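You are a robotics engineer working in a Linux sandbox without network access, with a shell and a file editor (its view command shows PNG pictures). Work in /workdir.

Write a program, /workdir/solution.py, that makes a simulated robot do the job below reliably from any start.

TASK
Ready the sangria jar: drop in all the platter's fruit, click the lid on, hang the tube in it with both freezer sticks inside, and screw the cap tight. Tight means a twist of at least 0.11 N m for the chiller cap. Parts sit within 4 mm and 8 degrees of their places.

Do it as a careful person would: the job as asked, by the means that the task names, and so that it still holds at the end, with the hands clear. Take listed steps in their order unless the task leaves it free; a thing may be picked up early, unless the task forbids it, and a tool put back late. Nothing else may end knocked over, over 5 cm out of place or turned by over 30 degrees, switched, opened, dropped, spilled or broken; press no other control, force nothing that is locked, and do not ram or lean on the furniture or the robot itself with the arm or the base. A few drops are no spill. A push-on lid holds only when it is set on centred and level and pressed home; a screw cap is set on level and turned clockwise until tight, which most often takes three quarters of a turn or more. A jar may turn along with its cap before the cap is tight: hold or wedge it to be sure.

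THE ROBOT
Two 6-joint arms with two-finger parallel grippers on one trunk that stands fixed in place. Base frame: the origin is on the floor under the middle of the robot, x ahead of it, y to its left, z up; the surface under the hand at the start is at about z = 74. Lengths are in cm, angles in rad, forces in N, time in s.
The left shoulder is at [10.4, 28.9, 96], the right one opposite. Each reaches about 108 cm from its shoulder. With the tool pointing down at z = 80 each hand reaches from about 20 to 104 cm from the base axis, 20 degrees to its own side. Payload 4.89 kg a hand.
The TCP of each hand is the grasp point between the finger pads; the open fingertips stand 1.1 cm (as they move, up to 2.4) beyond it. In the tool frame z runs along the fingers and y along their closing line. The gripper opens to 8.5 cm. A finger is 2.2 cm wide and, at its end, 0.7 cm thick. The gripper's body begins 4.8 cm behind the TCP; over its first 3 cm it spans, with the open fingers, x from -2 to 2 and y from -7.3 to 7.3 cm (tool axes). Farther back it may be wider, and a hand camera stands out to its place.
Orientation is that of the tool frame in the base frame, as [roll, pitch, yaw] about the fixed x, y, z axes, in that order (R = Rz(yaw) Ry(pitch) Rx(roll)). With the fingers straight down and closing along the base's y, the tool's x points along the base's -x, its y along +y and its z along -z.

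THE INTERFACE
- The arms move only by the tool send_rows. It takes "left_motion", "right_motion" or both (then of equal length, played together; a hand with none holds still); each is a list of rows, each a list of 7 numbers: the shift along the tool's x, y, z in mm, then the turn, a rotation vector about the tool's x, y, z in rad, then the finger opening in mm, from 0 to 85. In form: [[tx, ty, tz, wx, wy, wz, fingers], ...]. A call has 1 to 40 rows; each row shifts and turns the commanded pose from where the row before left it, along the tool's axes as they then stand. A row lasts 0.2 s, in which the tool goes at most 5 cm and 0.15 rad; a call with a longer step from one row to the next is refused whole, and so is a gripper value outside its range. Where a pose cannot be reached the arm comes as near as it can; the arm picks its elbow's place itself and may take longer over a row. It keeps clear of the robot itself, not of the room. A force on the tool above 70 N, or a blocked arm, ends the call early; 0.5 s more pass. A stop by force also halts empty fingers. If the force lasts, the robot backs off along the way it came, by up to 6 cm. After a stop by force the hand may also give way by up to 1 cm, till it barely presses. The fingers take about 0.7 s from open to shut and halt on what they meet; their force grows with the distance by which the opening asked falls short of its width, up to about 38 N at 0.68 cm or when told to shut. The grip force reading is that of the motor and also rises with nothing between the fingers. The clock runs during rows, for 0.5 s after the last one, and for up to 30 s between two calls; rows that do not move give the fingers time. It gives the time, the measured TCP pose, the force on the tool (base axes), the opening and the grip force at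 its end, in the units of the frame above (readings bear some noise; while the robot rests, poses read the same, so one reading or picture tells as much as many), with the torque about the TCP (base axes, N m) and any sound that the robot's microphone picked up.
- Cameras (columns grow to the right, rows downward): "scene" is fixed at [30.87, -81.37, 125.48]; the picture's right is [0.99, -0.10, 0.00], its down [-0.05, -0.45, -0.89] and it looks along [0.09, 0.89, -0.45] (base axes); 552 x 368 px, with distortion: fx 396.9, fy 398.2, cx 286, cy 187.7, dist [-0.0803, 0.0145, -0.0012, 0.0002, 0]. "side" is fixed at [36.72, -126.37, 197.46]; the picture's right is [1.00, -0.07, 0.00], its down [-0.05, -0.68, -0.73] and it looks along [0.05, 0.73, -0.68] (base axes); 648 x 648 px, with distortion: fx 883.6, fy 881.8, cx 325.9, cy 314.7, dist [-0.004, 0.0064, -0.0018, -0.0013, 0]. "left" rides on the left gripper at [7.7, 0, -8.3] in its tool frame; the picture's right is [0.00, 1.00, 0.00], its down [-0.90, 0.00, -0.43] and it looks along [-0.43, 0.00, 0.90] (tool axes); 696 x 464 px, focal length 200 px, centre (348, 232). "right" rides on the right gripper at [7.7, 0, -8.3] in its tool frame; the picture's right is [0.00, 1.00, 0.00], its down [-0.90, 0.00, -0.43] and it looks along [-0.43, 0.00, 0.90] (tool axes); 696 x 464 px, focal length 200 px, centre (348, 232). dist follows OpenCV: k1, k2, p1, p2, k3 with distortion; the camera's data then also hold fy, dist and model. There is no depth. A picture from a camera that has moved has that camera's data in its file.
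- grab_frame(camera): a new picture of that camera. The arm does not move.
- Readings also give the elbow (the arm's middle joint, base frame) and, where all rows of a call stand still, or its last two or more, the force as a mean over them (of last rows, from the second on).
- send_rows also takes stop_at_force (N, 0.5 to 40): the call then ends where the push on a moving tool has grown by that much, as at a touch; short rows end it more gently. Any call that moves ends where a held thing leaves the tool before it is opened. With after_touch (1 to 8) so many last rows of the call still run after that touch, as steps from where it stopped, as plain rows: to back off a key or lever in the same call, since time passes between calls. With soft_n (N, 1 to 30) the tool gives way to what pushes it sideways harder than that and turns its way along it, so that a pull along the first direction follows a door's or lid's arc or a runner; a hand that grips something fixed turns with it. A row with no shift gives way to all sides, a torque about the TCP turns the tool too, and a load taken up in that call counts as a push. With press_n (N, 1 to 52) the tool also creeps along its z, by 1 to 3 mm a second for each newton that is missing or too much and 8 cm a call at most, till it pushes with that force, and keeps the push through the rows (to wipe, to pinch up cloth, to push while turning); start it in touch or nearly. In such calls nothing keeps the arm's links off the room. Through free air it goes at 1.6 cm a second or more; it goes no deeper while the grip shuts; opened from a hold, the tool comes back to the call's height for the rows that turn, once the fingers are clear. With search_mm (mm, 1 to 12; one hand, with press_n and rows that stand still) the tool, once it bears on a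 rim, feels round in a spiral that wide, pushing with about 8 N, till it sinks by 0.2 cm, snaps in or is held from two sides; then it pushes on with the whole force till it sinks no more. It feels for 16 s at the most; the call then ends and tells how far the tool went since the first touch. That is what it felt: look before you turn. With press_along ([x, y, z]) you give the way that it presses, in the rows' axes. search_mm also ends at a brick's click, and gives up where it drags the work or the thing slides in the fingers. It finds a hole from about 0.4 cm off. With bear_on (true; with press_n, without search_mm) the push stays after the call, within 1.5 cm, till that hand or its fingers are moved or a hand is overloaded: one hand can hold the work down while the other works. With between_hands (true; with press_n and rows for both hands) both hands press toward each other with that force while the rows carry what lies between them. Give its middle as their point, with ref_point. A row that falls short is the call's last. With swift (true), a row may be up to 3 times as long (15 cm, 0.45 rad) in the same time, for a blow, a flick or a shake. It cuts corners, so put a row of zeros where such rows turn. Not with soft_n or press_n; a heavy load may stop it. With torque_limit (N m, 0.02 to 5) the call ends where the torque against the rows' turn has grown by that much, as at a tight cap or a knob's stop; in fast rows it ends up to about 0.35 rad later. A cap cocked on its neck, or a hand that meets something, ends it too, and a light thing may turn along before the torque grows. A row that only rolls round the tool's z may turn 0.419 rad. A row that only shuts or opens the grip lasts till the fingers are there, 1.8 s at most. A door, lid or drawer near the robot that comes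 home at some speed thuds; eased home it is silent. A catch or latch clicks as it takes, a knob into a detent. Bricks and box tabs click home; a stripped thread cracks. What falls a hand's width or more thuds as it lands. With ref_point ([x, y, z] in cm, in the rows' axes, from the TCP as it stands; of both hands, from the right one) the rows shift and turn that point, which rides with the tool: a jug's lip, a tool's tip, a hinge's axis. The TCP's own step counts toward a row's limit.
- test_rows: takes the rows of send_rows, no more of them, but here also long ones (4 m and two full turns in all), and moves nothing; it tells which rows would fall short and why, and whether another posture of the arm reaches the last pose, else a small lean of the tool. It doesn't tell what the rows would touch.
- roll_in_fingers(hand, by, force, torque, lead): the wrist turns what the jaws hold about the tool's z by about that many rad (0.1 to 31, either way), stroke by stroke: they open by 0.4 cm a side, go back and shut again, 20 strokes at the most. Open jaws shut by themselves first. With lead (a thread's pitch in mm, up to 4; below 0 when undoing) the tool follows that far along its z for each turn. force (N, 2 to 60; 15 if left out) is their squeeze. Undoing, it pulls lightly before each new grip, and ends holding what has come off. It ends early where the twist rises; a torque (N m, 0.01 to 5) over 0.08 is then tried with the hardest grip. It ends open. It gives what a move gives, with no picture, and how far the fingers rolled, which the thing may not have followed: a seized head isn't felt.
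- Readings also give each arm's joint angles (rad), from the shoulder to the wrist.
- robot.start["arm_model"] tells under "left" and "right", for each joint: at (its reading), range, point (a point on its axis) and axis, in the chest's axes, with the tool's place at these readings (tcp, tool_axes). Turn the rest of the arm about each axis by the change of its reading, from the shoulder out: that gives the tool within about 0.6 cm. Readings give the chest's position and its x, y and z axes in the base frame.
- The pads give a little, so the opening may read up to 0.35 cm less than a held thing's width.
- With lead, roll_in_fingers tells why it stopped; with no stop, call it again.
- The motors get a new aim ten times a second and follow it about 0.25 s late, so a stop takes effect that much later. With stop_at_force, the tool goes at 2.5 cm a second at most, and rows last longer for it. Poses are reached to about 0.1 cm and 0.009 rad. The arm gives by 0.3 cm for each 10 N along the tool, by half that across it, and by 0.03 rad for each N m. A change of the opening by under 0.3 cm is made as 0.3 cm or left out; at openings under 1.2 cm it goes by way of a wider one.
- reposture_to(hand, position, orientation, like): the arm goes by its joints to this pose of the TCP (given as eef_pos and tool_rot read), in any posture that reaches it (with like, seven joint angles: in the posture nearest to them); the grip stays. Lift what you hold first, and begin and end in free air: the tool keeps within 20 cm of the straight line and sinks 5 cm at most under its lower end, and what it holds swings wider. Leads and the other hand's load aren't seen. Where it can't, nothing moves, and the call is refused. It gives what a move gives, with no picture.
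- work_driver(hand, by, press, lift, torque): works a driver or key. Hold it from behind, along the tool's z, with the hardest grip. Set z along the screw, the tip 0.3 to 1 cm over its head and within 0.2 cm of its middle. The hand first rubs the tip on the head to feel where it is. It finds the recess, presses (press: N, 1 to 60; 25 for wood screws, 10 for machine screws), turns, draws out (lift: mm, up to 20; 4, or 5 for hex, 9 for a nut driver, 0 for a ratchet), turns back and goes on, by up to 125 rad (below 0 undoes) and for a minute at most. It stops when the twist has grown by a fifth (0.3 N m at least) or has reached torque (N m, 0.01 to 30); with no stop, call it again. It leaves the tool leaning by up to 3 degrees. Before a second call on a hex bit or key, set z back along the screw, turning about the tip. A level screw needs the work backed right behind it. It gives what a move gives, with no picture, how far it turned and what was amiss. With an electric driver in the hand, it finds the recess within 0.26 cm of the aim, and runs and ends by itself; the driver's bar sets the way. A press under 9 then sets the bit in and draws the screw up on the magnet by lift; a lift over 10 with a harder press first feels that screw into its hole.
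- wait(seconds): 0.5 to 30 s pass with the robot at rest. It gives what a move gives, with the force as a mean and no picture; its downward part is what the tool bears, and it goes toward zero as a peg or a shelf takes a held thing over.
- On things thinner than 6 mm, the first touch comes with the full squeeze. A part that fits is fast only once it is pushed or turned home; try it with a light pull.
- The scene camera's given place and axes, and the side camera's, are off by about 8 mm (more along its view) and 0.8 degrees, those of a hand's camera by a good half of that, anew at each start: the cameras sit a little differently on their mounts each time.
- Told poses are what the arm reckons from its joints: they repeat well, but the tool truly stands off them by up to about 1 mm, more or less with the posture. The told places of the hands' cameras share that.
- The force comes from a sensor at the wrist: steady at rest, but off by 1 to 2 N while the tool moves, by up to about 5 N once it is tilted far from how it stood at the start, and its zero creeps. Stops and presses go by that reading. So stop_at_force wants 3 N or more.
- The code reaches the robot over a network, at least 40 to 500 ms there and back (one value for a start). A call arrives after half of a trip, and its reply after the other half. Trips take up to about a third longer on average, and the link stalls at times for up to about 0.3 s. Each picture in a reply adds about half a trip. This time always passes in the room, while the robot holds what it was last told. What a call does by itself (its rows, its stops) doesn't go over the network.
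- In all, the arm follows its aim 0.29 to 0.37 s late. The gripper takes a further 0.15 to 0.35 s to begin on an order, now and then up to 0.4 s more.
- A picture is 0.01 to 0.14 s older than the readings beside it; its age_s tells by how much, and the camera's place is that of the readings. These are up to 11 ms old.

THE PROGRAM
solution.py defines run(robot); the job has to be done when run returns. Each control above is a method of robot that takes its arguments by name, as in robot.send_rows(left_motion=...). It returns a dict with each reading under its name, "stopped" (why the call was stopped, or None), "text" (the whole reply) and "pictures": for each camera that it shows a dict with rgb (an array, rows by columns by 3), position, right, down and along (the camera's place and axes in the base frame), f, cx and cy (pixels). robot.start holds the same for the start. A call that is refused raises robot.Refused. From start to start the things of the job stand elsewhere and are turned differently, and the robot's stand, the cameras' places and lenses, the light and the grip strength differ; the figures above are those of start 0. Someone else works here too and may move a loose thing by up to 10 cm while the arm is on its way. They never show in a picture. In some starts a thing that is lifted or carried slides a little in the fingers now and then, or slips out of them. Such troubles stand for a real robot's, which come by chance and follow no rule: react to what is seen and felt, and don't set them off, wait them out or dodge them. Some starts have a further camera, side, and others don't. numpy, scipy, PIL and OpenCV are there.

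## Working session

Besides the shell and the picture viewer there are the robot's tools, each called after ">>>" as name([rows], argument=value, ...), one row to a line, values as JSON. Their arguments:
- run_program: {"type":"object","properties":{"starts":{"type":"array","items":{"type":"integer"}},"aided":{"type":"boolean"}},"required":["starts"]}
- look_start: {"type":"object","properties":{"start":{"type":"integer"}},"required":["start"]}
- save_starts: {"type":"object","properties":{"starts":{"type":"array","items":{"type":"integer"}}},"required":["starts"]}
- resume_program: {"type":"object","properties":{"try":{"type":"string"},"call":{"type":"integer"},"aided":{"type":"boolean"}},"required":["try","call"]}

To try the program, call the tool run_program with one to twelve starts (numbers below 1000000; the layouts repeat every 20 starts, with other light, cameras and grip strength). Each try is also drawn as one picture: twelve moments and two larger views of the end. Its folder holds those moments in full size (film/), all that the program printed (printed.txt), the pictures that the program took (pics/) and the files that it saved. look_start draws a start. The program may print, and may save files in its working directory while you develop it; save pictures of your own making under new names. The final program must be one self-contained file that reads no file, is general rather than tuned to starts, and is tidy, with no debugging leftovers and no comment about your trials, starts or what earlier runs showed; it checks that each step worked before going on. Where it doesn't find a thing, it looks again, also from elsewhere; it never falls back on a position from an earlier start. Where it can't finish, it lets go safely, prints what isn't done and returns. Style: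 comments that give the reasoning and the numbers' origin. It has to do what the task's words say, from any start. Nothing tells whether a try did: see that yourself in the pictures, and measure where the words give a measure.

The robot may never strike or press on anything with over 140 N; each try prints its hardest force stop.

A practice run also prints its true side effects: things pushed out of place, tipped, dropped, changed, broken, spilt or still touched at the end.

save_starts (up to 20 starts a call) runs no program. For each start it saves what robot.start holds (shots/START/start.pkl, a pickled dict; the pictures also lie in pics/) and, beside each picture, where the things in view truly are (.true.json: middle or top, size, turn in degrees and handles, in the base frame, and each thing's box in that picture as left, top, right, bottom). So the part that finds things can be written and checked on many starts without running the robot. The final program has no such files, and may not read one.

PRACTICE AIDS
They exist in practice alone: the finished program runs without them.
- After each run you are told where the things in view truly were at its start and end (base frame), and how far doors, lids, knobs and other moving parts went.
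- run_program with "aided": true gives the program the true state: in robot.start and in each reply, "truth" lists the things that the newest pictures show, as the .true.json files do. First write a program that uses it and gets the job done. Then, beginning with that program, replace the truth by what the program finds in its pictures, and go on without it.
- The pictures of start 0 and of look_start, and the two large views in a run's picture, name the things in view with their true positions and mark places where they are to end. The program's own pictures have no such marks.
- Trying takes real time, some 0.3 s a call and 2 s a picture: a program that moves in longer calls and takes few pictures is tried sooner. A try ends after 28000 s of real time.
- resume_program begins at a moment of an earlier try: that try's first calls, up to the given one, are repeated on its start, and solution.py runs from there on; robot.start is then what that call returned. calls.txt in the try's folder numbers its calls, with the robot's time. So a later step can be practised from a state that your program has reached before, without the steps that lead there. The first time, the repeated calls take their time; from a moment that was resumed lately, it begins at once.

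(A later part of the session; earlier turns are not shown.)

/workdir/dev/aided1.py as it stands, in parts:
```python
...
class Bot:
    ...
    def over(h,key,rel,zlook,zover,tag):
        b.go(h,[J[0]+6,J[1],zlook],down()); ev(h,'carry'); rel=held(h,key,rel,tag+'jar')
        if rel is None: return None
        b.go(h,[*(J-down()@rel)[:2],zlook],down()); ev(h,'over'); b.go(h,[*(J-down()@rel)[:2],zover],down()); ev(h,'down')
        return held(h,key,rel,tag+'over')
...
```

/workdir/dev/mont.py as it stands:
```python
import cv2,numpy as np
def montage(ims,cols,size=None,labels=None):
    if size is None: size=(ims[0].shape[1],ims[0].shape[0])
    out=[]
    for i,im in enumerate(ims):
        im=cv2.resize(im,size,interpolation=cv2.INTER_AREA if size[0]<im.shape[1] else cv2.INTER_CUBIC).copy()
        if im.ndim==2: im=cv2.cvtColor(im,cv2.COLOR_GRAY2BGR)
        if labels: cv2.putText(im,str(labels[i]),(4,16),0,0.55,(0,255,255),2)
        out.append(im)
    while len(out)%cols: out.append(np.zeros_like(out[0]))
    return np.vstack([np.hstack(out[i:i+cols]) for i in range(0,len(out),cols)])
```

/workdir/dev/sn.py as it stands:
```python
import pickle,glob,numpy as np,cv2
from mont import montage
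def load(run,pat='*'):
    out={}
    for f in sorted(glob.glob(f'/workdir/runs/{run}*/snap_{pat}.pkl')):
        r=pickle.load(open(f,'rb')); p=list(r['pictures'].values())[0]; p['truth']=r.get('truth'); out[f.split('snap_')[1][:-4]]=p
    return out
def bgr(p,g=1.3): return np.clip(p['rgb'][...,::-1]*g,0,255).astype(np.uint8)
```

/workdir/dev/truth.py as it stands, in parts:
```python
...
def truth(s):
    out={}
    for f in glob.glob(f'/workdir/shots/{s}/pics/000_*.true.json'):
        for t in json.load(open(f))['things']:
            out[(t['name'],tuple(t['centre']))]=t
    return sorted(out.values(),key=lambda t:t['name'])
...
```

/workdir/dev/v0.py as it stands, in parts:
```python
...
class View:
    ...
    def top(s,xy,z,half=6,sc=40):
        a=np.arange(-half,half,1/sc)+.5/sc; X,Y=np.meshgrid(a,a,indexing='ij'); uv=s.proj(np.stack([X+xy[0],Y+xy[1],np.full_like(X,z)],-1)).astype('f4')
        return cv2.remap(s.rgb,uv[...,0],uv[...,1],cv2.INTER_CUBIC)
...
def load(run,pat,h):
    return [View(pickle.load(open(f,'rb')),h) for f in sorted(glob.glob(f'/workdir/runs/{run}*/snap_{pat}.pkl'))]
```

View /workdir/dev/a.png

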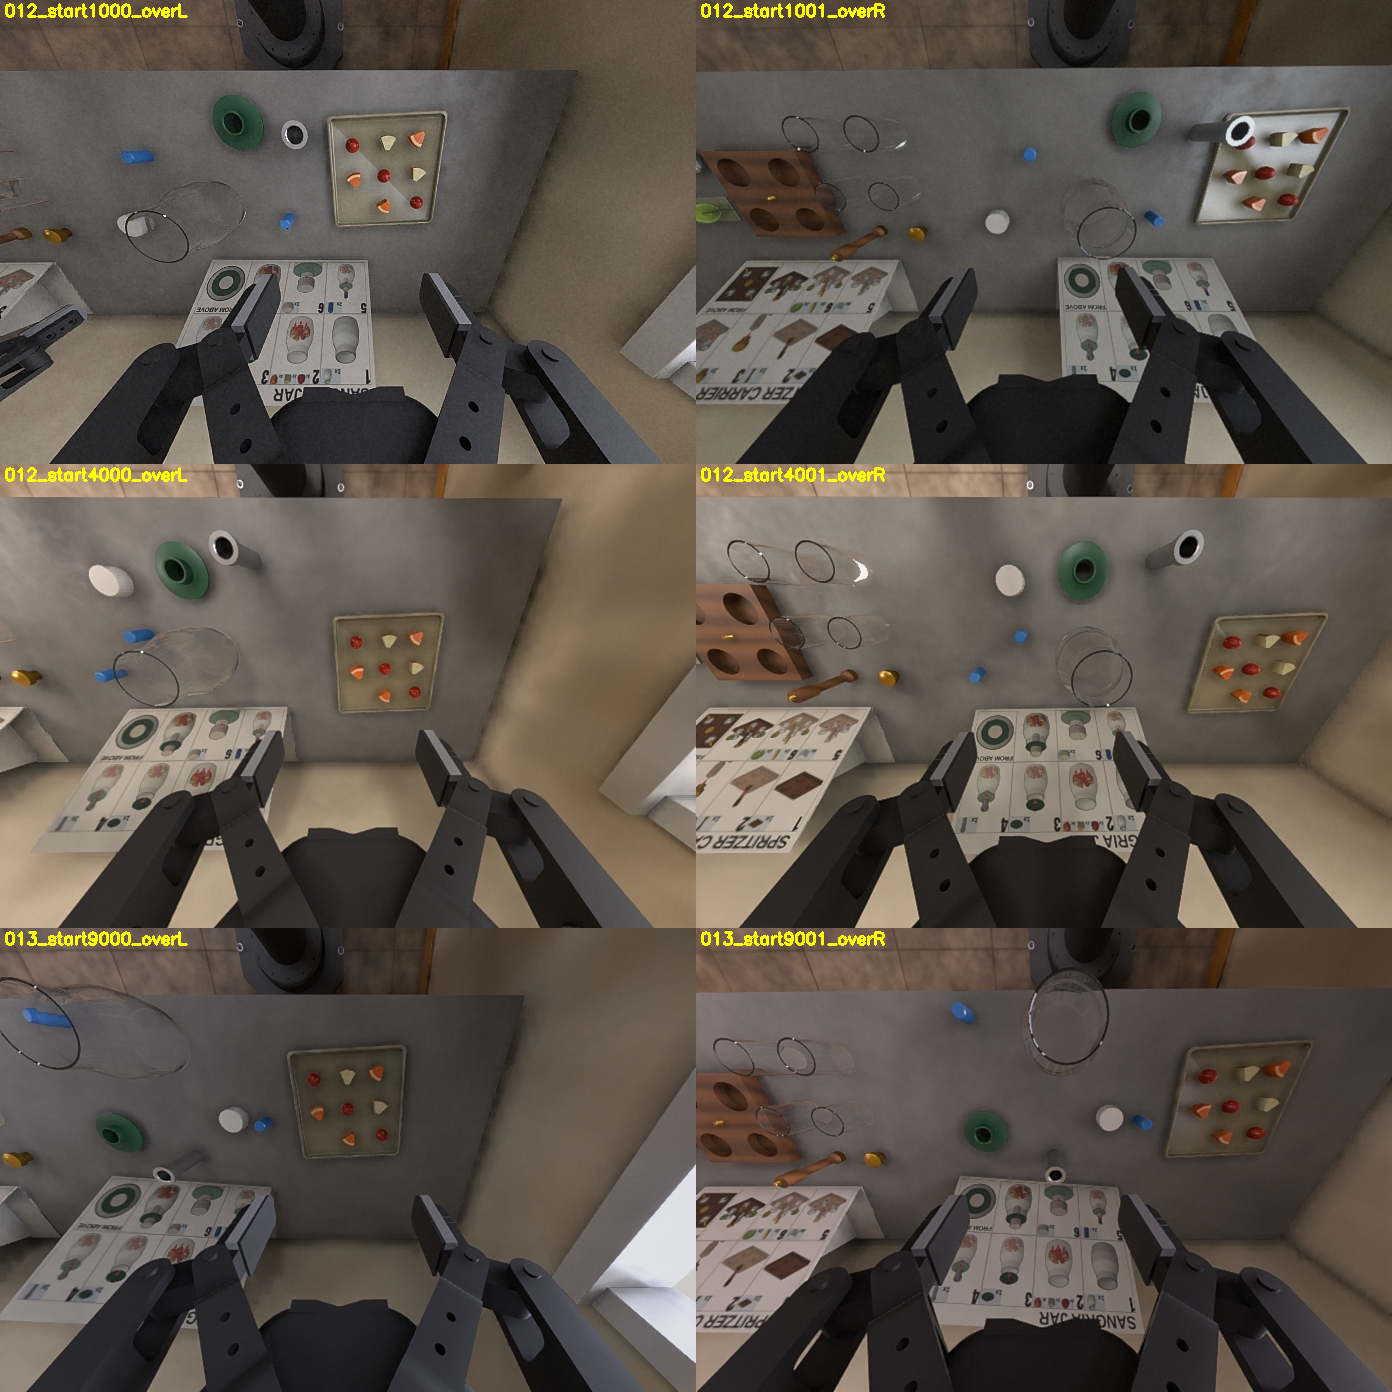

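View /workdir/dev/m_scene.png

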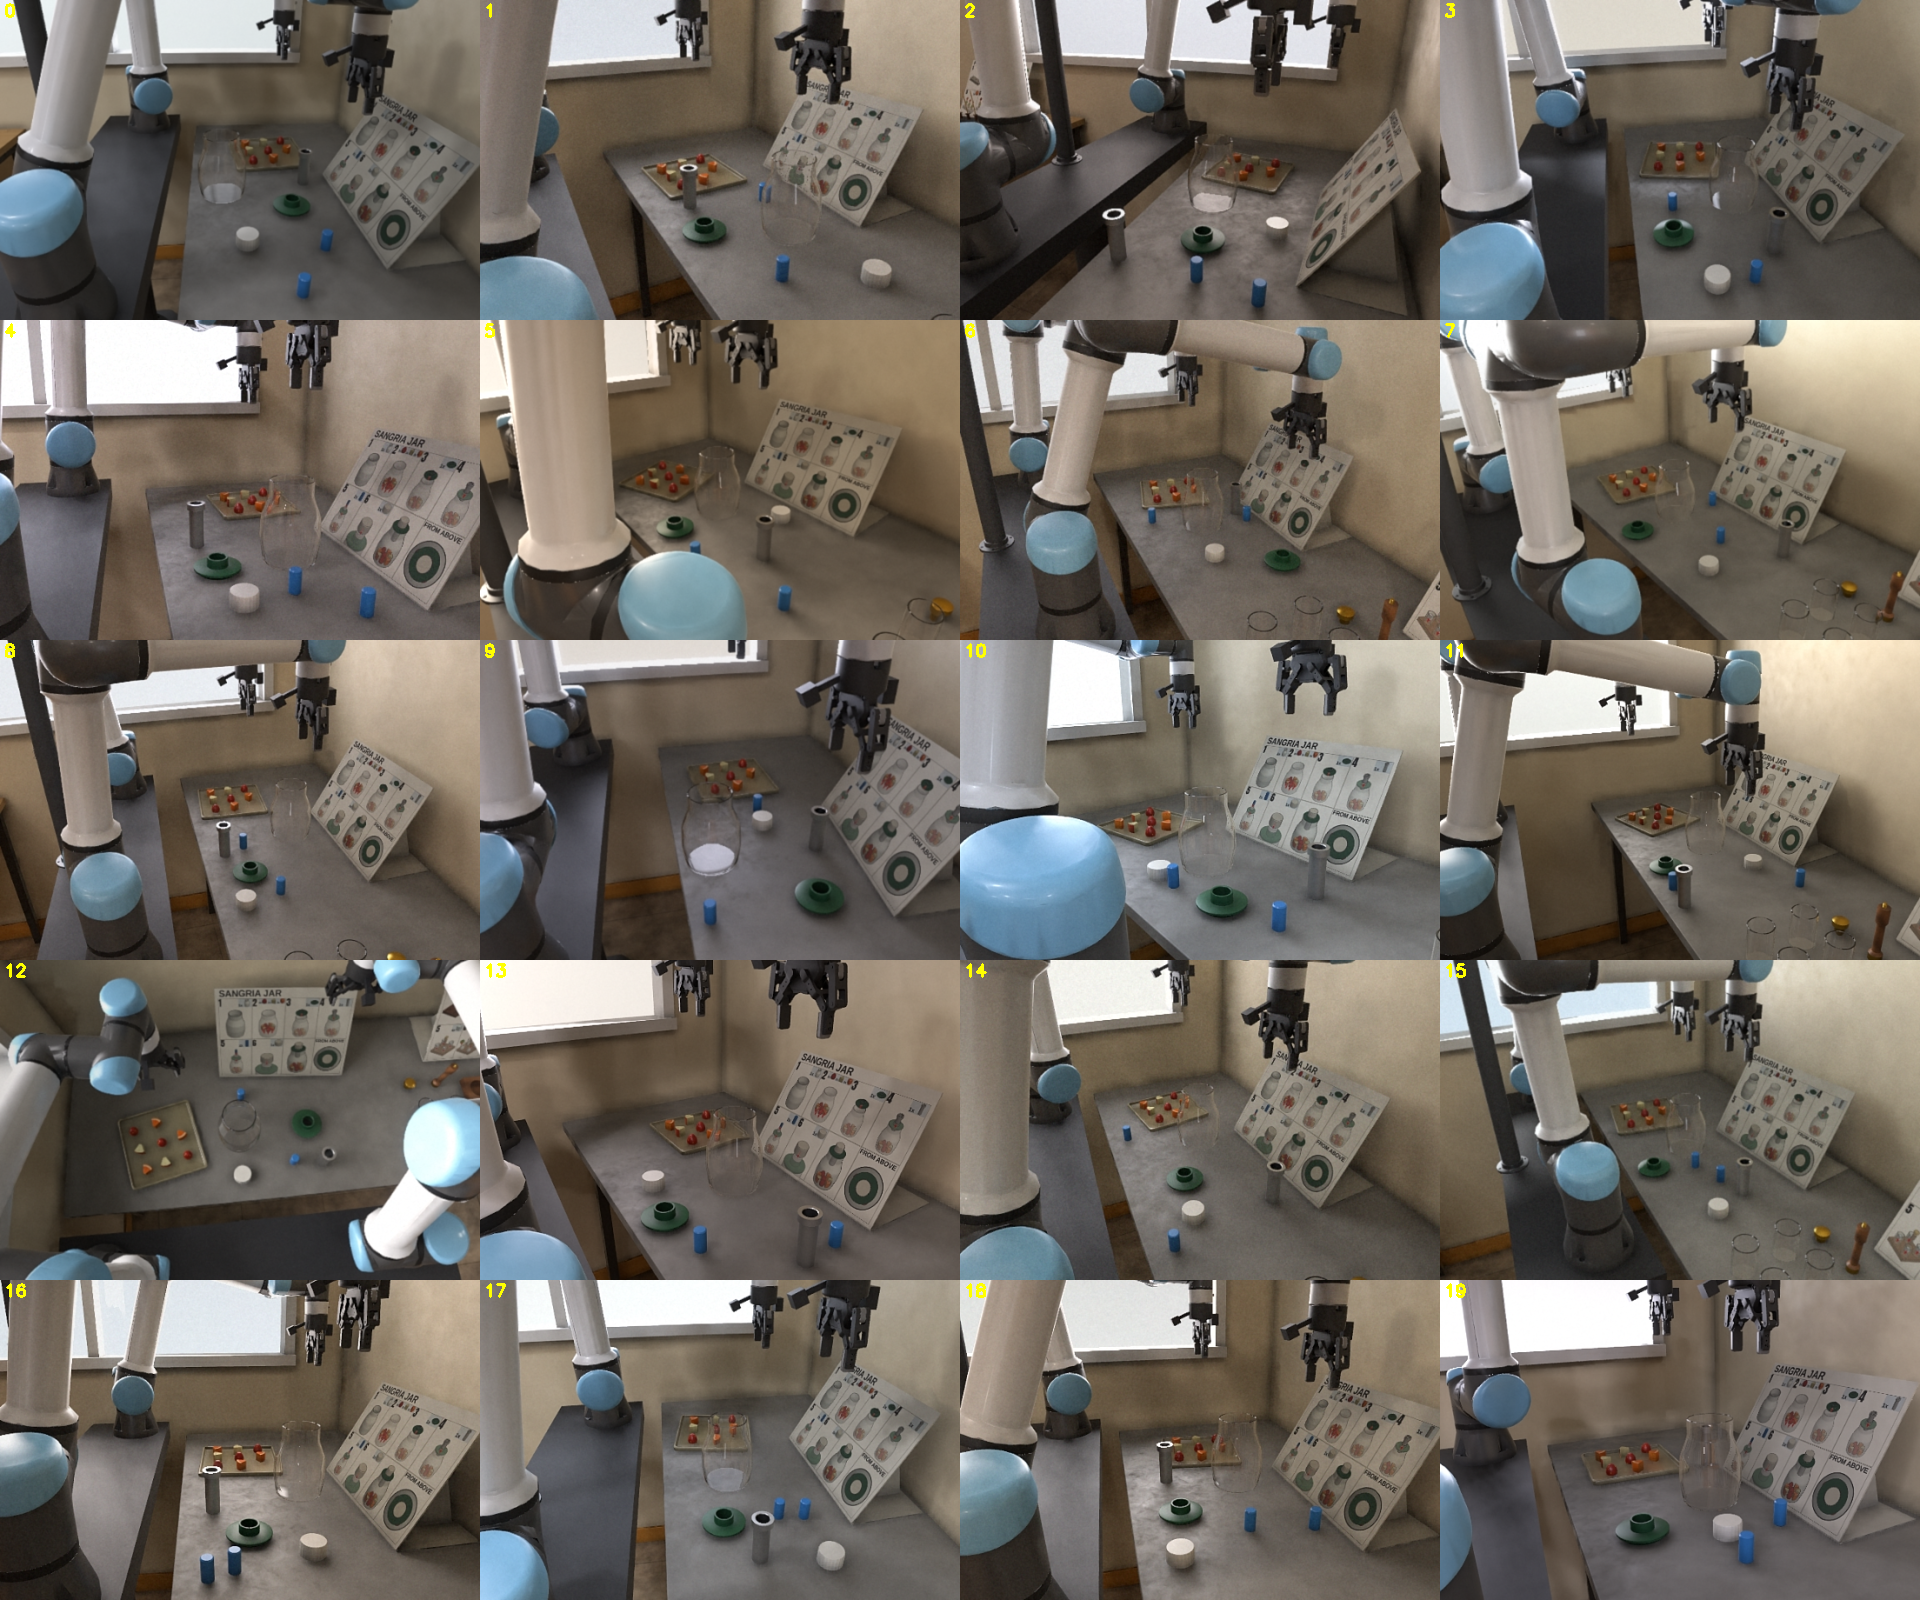

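```bash
cd /workdir/dev; cat > t1.py <<'E'
from v0 import *; from mont import *
import glob
ims=[];lab=[]
for d in sorted(glob.glob('../runs/01[23]_*'),key=lambda s:int(s.split('start')[1])):
    run=d.split('/')[-1]
    V=[View(pickle.load(open(f,'rb')),'left') for f in sorted(glob.glob(d+'/snap_*platter.pkl'))]
    v=V[0]; c=[t for t in v.truth if t['name']=='fruit platter'][0]['centre']
    ims.append(np.clip(v.top(c[:2],77,15,12),0,255).astype('u1')[...,::-1]); lab.append(run)
cv2.imwrite('a.png',montage(ims,5,None,lab))
E
python t1.py
```

```text
(no output)
```

View /workdir/dev/a.png

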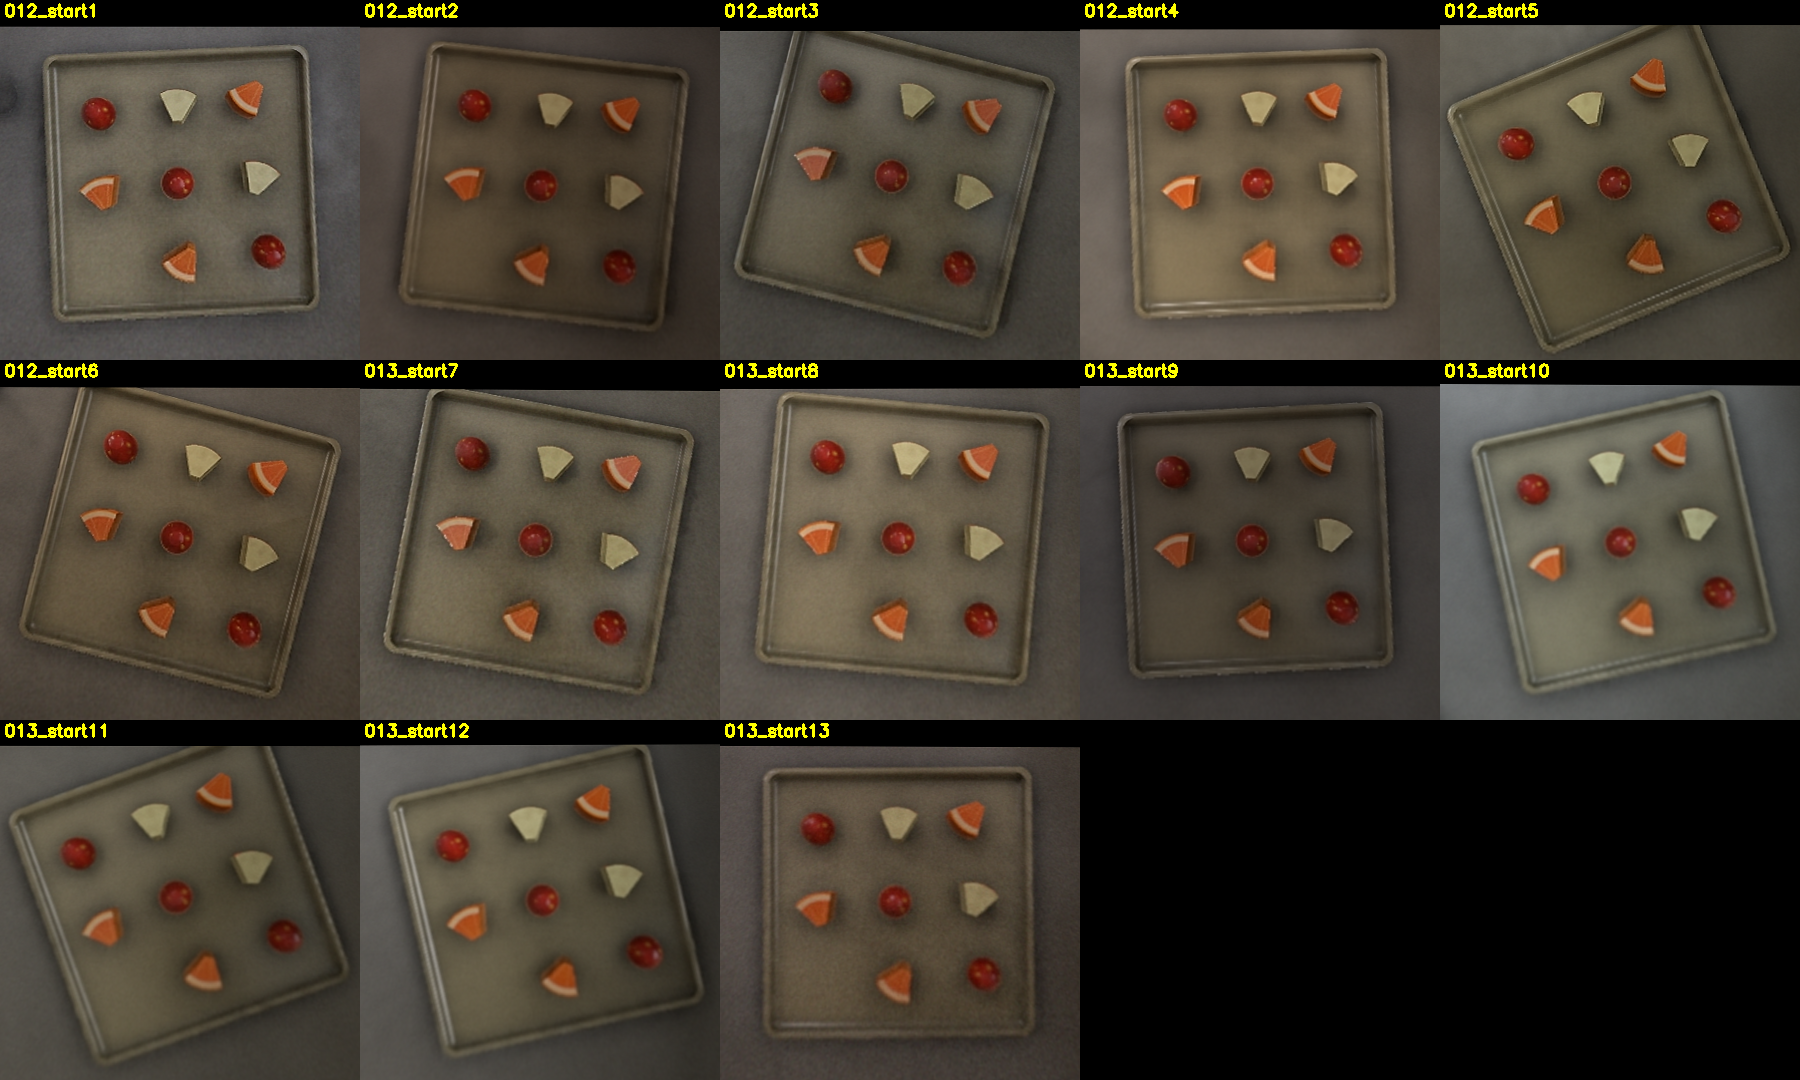

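```bash
cd /workdir/dev; cat > t1.py <<'E'
from sn import *
ims=[];lab=[]
for run in ('013_start7',):
  for tag in('lid','tube','stick','cap'):
    for w in ('low','jar','over','done'):
        d=load(run,'*'+tag+w); k=list(d)[0]; ims.append(bgr(d[k],1.2)[20:420,128:568]); lab.append(k)
cv2.imwrite('a.png',montage(ims,4,None,lab))
E
python t1.py; grep -h "SLID\|LOST\|MOVED" ../runs/01[23]*/log.txt | cut -c1-120
```

```text
98 SLID ('orange chunk', 1) [ 0.07 -0.07  0.26] 0
172 SLID ('apple chunk', 4) [-0.17 -0.02  0.17] 1
303 LOST ('jar lid', 12) {'name': 'jar lid', 'centre': [41.1, 2.6, 75.6], 'size': [9.8, 9.8, 3.2], 'yaw': 162.0, 'tilt':
132 SLID ('orange chunk', 2) [0.08 0.03 0.  ] 3
418 SLID ('freezer stick', 11) [ 0.04 -0.03  0.34] 1
287 SLID ('small strawberry', 8) [ 0.04 -0.05  0.02] 3
335 SLID ('small strawberry', 8) [-0.09  0.18  0.05] 2
248 SLID ('small strawberry', 7) [ 0.02  0.   -0.  ] 2
168 SLID ('orange chunk', 3) [-0.16  0.12  0.06] 2
196 SLID ('apple chunk', 4) [-0.15  0.08  0.14] 1
156 SLID ('orange chunk', 3) [ 0.08 -0.13  0.14] 2
284 SLID ('small strawberry', 8) [ 0.01 -0.01  0.01] 2
106 JAR MOVED [ 40.2 -13.2  83. ] {'name': 'sangria jar', 'centre': [41.2, -20.9, 83.0], 'size': [13.1, 13.1, 18.0], 'ya
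133 SLID ('orange chunk', 2) [-0.2   0.24 -0.03] 0
215 SLID ('apple chunk', 5) [ 0.04  0.19 -0.05] 0
241 SLID ('small strawberry', 6) [-0.06  0.2   0.01] 0
268 SLID ('small strawberry', 7) [-0.08  0.24 -0.01] 1
295 SLID ('small strawberry', 8) [-0.12  0.17 -0.02] 1
397 LOST ('freezer stick', 10) {'name': 'freezer stick', 'centre': [36.6, -30.5, 76.4], 'size': [2.4, 2.4, 4.8], 'yaw': 
416 LOST ('freezer stick', 10) {'name': 'freezer stick', 'centre': [36.6, -30.5, 76.4], 'size': [2.4, 2.4, 4.8], 'yaw': 
435 LOST ('freezer stick', 10) {'name': 'freezer stick', 'centre': [36.6, -30.5, 76.4], 'size': [2.4, 2.4, 4.8], 'yaw': 
```

View /workdir/dev/a.png

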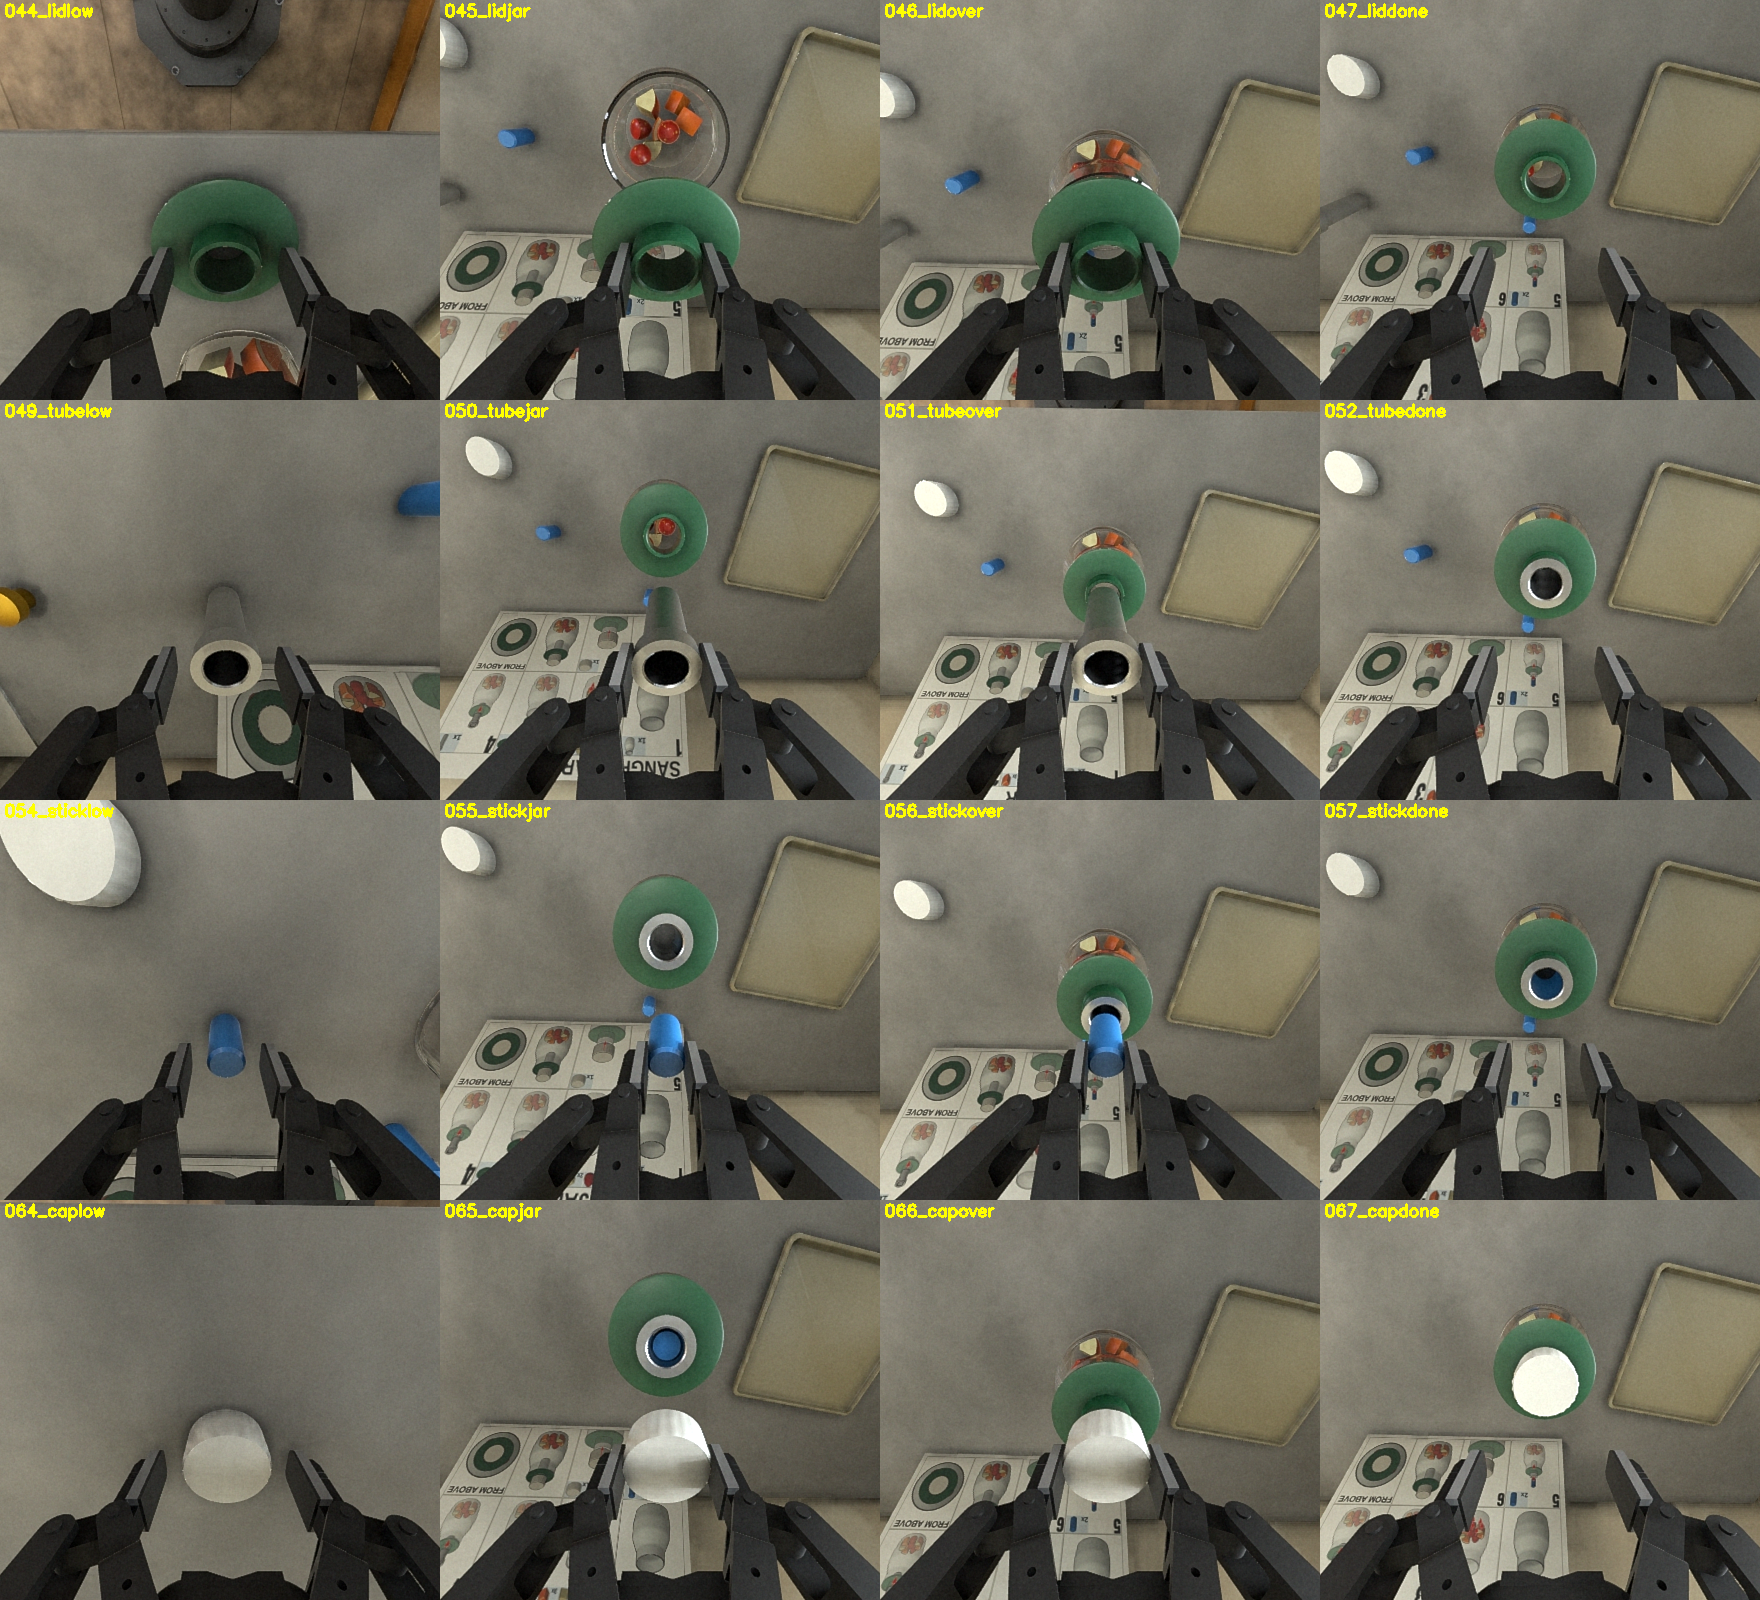

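```bash
mkdir -p /workdir/dev/src; cd /workdir/dev; cat > v1.py <<'E'
from collections import namedtuple
import cv2, numpy as np
from scipy.optimize import least_squares
from scipy.spatial.transform import Rotation
UP=np.array([0,0,1.]); TABLE=74.0
def turn(v): return Rotation.from_rotvec(v).as_matrix()
def unit(v): return v/np.linalg.norm(v,axis=-1,keepdims=True)
def around(n): a=np.arange(n)*2*np.pi/n; return np.stack([np.cos(a),np.sin(a),0*a],1)
CAMERA_AT=np.array([7.7,0,-8.3])
CAMERA_AXES=turn([0,-np.arctan2(.43,.903),0])@turn([0,0,np.pi/2])
CELL=0.15
Shape=namedtuple('Shape','rings channel contrast')
JAR=Shape([(4.52,18.0)],'line',.10)
LID=Shape([(4.88,0.8),(4.88,1.2)],'green',.12)
TUBE=Shape([(1.35,10.5)],'dark',.45)
STICK=Shape([(1.0,0),(1.2,.2),(1.2,4.6),(1.0,4.8)],'blue',.35)
CAP=Shape([(2.6,0),(2.6,2.9)],'white',.3)
class View:
    def __init__(s,picture,position,rotation,mount):
        s.position,s.rotation,s.mount=position,rotation,mount
        s.focal,s.centre=picture['f'],np.array([picture['cx'],picture['cy']])-.5
        rgb=cv2.GaussianBlur(picture['rgb'].astype('f4'),(0,0),.7)
        s.rgb=rgb=rgb/np.median(rgb[:265])
        r,g,b=cv2.split(rgb); grey=rgb.mean(2)
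        closed=cv2.morphologyEx(grey,cv2.MORPH_CLOSE,np.ones((9,9),'u1'))
        s.channels={'green':g-(r+b)/2-np.maximum(r-g,0)-np.maximum(b-g,0),'blue':b-r,'white':rgb.min(2),'dark':-rgb.max(2),'line':1-grey/(closed+1e-3),'grey':grey}
    def camera(s,mount=None):
        m=s.mount if mount is None else mount
        return s.position+s.rotation@(CAMERA_AT+m[:3]),s.rotation@CAMERA_AXES@turn(m[3:])
    def project(s,points,mount=None):
        at,axes=s.camera(mount); q=(points-at)@axes
        return q[...,:2]/np.maximum(q[...,2:],.1)*s.focal+s.centre
    def plan(s,image,z,window,rows=265):
        at,axes=s.camera(); x0,x1,y0,y1=window
        lens=np.array([[s.focal,0,s.centre[0]],[0,s.focal,s.centre[1]],[0,0,1]])
        grid=np.array([[0,CELL,x0-at[0]],[CELL,0,y0-at[1]],[0,0,z-at[2]]])
        size=(round((y1-y0)/CELL),round((x1-x0)/CELL))
        return cv2.warpPerspective(image[:rows],lens@axes.T@grid,size,flags=cv2.INTER_LINEAR|cv2.WARP_INVERSE_MAP,borderValue=(np.nan,)*3)
def match(view,shape,z,window,rows=265,gap=.35):
    radius=max(r for r,h in shape.rings); hs=[h for r,h in shape.rings if r==radius]
    pad=int((radius+gap)/CELL)+2; big=np.add(window,np.array([-1,1,-1,1])*pad*CELL)
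    low,high=[view.plan(view.channels[shape.channel],z+h,big,rows) for h in (hs[0],hs[-1])]
    H,W=low.shape[0]-2*pad,low.shape[1]-2*pad; at=view.camera()[0]
    dx=(window[0]+np.arange(H,dtype='f4')*CELL-at[0]).astype('f4')[:,None]; dy=(window[2]+np.arange(W,dtype='f4')*CELL-at[1]).astype('f4')[None]
    def ring(plan,n,r):
        i,j=np.rint(n[:2]*r/CELL).astype(int)+pad; return plan[i:i+H,j:j+W]
    def step(plan,n):
        if shape.channel=='line': return ring(plan,n,radius)-np.maximum(ring(plan,n,radius-1.5*gap+.2),ring(plan,n,radius+gap))
        return np.minimum(ring(plan,n,radius-gap),ring(high,n,radius*.6))-ring(plan,n,radius+gap)
    score=np.zeros((H,W),'f4'); seen=score.copy(); N=around(32)
    for n in N:
        c=step(high,n) if len(hs)==1 else np.where(dx*np.float32(n[0])+dy*np.float32(n[1])>0,step(high,n),step(low,n))
        ok=np.isfinite(c); seen+=ok; score+=np.where(ok,np.clip(c/shape.contrast,-1,1),0)
    near=np.hypot(dx,dy)<1.3*(at[2]-z-hs[-1])
    return score*near/len(N),seen*near/len(N)
def search(views,shape,z,window,slack=.6,count=3,rows=265):
    k=cv2.getStructuringElement(cv2.MORPH_ELLIPSE,(2*int(slack/CELL)+1,)*2); total=weight=0
    for v in views:
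        sc,seen=match(v,shape,z,window,rows); w=seen>.6
        total=total+cv2.dilate(sc/np.maximum(seen,.6),k)*w; weight=weight+w
    score=cv2.GaussianBlur((total/np.maximum(weight,min(2,len(views)))).astype('f4'),(0,0),.01+slack/CELL/2); out=[]
    for _ in range(count):
        i,j=np.unravel_index(score.argmax(),score.shape); out.append((float(score[i,j]),np.array([window[0]+i*CELL,window[2]+j*CELL,z])))
        cv2.circle(score,(int(j),int(i)),int(2.2/CELL),-1,-1)
    return out
def frame(axis):
    side=np.cross(UP,axis); n=np.linalg.norm(side)
    return turn(side/n*np.arctan2(n,axis[2])) if n>1e-9 else np.diag([1,axis[2],axis[2]])
def outline(view,points,n=80):
    uv=view.project(points); i=cv2.convexHull(uv.astype('f4'),returnPoints=False)[:,0]; j=np.roll(i,-1)
    side=uv[j]-uv[i]; L=np.linalg.norm(side,axis=1); S=np.r_[0,np.cumsum(L)]; t=(np.arange(n)+.5)*S[-1]/n; k=np.searchsorted(S,t)-1; u=((t-S[k])/L[k])[:,None]
    return points[i[k]]*(1-u)+points[j[k]]*u,unit(side[k,::-1]*[1,-1])
def edges(view,channel,uv,normals,reach):
    s=np.arange(-reach-1.5,reach+1.51,.25); Q=(uv[:,None]+s[None,:,None]*normals[:,None]).astype('f4')
    I=cv2.remap(view.channels[channel],Q[...,0],Q[...,1],cv2.INTER_CUBIC,borderValue=np.nan)
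    D=np.nan_to_num(I[:,6:-6] if channel=='line' else I[:,:-12]-I[:,12:])
    k=D.argmax(1); ok=(k>0)&(k<D.shape[1]-1); k=np.clip(k,1,D.shape[1]-2); r=np.arange(len(k))
    a,b,c=D[r,k-1],D[r,k],D[r,k+1]
    return s[6:-6][k]+.125*(a-c)/np.minimum(a-2*b+c,-1e-9),b*ok
def fit(view,shape,foot,axis=UP,free=np.eye(6)[:2]*5,reaches=(4,3,2,2)):
    x=np.zeros(len(free)+1); local=np.concatenate([around(60)*r+UP*h for r,h in shape.rings]); mid=UP*shape.rings[-1][1]
    top=foot+axis*shape.rings[-1][1]; R0=frame(axis)
    for reach in reaches:
        m=x[:-1]@free; R=turn(m[3:])@R0; pivot=top+m[:3]
        P,N=outline(view,(local-mid)@R.T+pivot); uv=view.project(P)
        off,st=edges(view,shape.channel,uv+x[-1]*N,N,reach); w0=np.clip(st/shape.contrast,0,1)**2*(st>.4*shape.contrast)
        J=np.stack([((view.project(P+1e-3*(f[:3]+np.cross(f[3:],P-pivot)))-uv)*N).sum(1)/1e-3 for f in free]+[np.ones(len(P))],1)
        d=np.zeros_like(x); prior=np.diag([1.]*len(free)+[4.])
        for it in range(6):
            w=w0/(1+((off-J@d)/max(.4,reach/(1+it)))**2)
            d=np.linalg.solve(J.T@(J*w[:,None])+prior,J.T@(w*off)-prior@x)
        x+=d
    m=x[:-1]@free; ax=turn(m[3:])@axis
    return top+m[:3]-ax*shape.rings[-1][1],ax,float(np.mean((w0>.25)&(abs(off-J@d)<1))),x[-1]
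E
cat > data.py <<'E'
import pickle,glob,numpy as np
from scipy.spatial.transform import Rotation
np.set_printoptions(precision=2,suppress=True,linewidth=170)
RUNS=sorted(glob.glob('/workdir/runs/01[23]_*'),key=lambda s:int(s.split('start')[1]))
def views(View,d,pat,mounts):
    out=[]
    for f in sorted(glob.glob(f'{d}/snap_{pat}.pkl')):
        r=pickle.load(open(f,'rb')); h=list(r['pictures'])[0]; st=r['state']
        v=View(r['pictures'][h],np.array(st[h+'_eef_pos']),Rotation.from_euler('xyz',st[h+'_tool_rot']).as_matrix(),mounts[h]); v.hand=h; v.truth=r.get('truth'); v.raw=r['pictures'][h]['rgb']; v.tag=f.split('snap_')[1][:-4]; v.state=st; out.append(v)
    return out
E
cat > t2.py <<'E'
from v1 import *; from data import *; from truth import truth; import time
NAMES={'sangria jar':JAR,'jar lid':LID,'chiller tube':TUBE,'freezer stick':STICK,'chiller cap':CAP}
for d in RUNS:
    s=int(d.split('start')[1]); M={'left':np.zeros(6),'right':np.zeros(6)}
    V=views(View,d,'*over[LR]',M)+views(View,d,'*calA',M); T=truth(s); t0=time.time(); line=f'{s:2d} '
    for n,sh in NAMES.items():
        c=[np.array(t['centre'][:2]) for t in T if t['name']==n]
        r=search(V,sh,74,(22,92,-48,55),count=len(c)+1)
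        line+=n.split()[1]+' '+' '.join('%.2f(%.1f)'%(sc,min(np.linalg.norm(p[:2]-q) for q in c)) for sc,p in r)+' | '
    print(line,'%.1fs'%(time.time()-t0))
E
python t2.py
```

```text
 1 jar 0.58(0.3) 0.21(8.7) | lid 0.99(0.1) 0.25(43.4) | tube 0.99(0.3) 0.61(3.9) | stick 0.99(0.5) 0.99(0.2) 0.34(25.9) | cap 0.85(0.5) 0.45(51.7) |  2.4s
 2 jar 0.50(0.1) 0.11(29.7) | lid 0.94(0.3) 0.30(33.3) | tube 0.90(0.3) 0.56(45.4) | stick 0.98(0.5) 0.97(0.4) 0.31(2.5) | cap 0.94(0.2) 0.50(36.7) |  2.2s
 3 jar 0.30(0.2) 0.14(27.0) | lid 0.96(0.1) 0.25(38.3) | tube 0.97(0.5) 0.48(22.2) | stick 1.00(0.7) 0.99(0.1) 0.36(1.4) | cap 0.99(0.5) 0.36(33.5) |  2.1s
 4 jar 0.47(0.1) 0.15(16.8) | lid 1.00(0.4) 0.43(43.8) | tube 0.98(0.4) 0.60(46.9) | stick 1.00(0.2) 0.50(0.2) 0.32(55.6) | cap 0.99(0.2) 0.44(31.7) |  2.2s
 5 jar 0.54(0.2) 0.08(21.1) | lid 0.98(0.2) 0.26(35.6) | tube 0.97(0.4) 0.50(32.2) | stick 0.99(0.5) 0.98(0.3) 0.38(2.4) | cap 0.90(0.2) 0.42(12.5) |  2.1s
 6 jar 0.44(0.2) 0.15(26.6) | lid 0.83(0.5) 0.24(59.0) | tube 0.87(0.4) 0.67(29.0) | stick 0.93(0.2) 0.86(0.7) 0.26(12.6) | cap 0.82(0.5) 0.41(47.0) |  2.1s
 7 jar 0.51(0.2) 0.09(29.5) | lid 0.96(0.2) 0.25(41.2) | tube 0.59(36.5) 0.50(0.6) | stick 0.98(0.1) 0.90(0.2) 0.33(2.1) | cap 0.91(0.3) 0.36(43.6) |  2.2s
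 8 jar 0.29(0.0) 0.14(25.5) | lid 0.91(0.6) 0.34(38.7) | tube 0.94(0.7) 0.68(37.9) | stick 0.96(0.8) 0.96(0.4) 0.33(1.5) | cap 0.89(0.8) 0.41(37.7) |  2.0s
 9 jar 0.26(8.0) 0.22(0.5) | lid 0.99(0.1) 0.39(20.5) | tube 0.94(0.2) 0.60(13.9) | stick 0.98(0.2) 0.97(0.4) 0.32(2.0) | cap 0.94(0.3) 0.42(47.1) |  2.1s
10 jar 0.27(0.3) 0.11(13.3) | lid 0.95(0.3) 0.23(41.3) | tube 0.79(0.3) 0.61(34.6) | stick 0.98(0.1) 0.97(0.3) 0.35(2.2) | cap 0.87(0.2) 0.51(35.3) |  2.2s
11 jar 0.67(0.0) 0.30(19.9) | lid 1.00(0.1) 0.28(44.7) | tube 0.99(0.1) 0.77(53.1) | stick 1.00(0.1) 0.36(49.9) 0.36(43.8) | cap 1.00(0.1) 0.43(40.1) |  2.3s
12 jar 0.59(0.2) 0.15(26.8) | lid 0.97(0.3) 0.23(46.3) | tube 0.96(0.5) 0.60(35.0) | stick 0.97(0.4) 0.96(0.3) 0.30(28.3) | cap 0.83(0.2) 0.49(25.2) |  2.2s
13 jar 0.56(0.1) 0.11(18.8) | lid 0.97(0.2) 0.32(38.9) | tube 0.93(0.4) 0.55(32.6) | stick 0.98(0.1) 0.92(0.2) 0.44(2.0) | cap 0.93(0.2) 0.40(43.2) |  2.2s
```

```bash
cd /workdir/dev; cat > t3.py <<'E'
from v1 import *; from data import *; from mont import *
M={'left':np.zeros(6),'right':np.zeros(6)}
for v in views(View,RUNS[8],'0[01]*',M): print(v.tag,v.hand,v.position,[t['centre'] for t in v.truth if 'sangria' in t['name']])
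ims=[];lab=[]
for d in RUNS:
    V=views(View,d,'*calB',M)[1:2]+views(View,d,'*over[R]',M)
    for v in V:
        c=[t['centre'] for t in v.truth if 'sangria' in t['name']][0]
        im=v.plan(v.rgb,92,(c[0]-7,c[0]+7,c[1]-7,c[1]+7),464); ims.append(np.clip(np.nan_to_num(im)*110,0,255).astype('u1')[...,::-1]); lab.append(d.split('start')[1])
cv2.imwrite('a.png',montage(ims,8,(220,220),lab))
E
python t3.py
```

```text
000_overL left [ 52.03  24.02 111.99] [[40.2, -13.2, 83.0]]
001_overR right [ 52.   -16.09 112.01] [[40.2, -13.2, 83.0]]
002_calA right [ 49.17 -21.1  103.97] [[40.2, -13.2, 83.0]]
003_calA right [ 49.17 -21.1  103.97] [[40.2, -13.2, 83.0]]
004_calA right [ 49.16 -21.1  103.97] [[40.2, -13.2, 83.0]]
005_calB right [ 40.22 -13.23  98.06] [[41.2, -20.9, 83.0]]
006_calB right [ 40.2  -13.23  97.96] [[41.2, -20.9, 83.0]]
007_calB right [ 40.21 -13.24  97.97] [[41.2, -20.9, 83.0]]
008_calB right [ 40.22 -13.24  97.96] [[41.2, -20.9, 83.0]]
009_calA left [ 49.3  -21.07 103.97] [[41.2, -20.9, 83.0]]
010_calA left [ 49.23 -21.21 103.96] [[41.2, -20.9, 83.0]]
011_calA left [ 49.21 -21.13 103.96] [[41.2, -20.9, 83.0]]
012_calB left [ 40.16 -13.17  98.04] [[41.2, -20.9, 83.0]]
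013_calB left [ 40.23 -13.19  98.04] [[41.2, -20.9, 83.0]]
014_calB left [ 40.22 -13.19  98.01] [[41.2, -20.9, 83.0]]
015_calB left [ 40.23 -13.18  98.02] [[41.2, -20.9, 83.0]]
016_platter left [59.26 25.38 93.94] [[41.2, -20.9, 83.0]]
017_platter left [55.36 19.35 90.03] [[41.2, -20.9, 83.0]]
018_orahover left [45.61 30.45 84.44] [[41.2, -20.9, 83.0]]
019_oralow left [45.74 30.36 77.37] [[41.2, -20.9, 83.0]]
```

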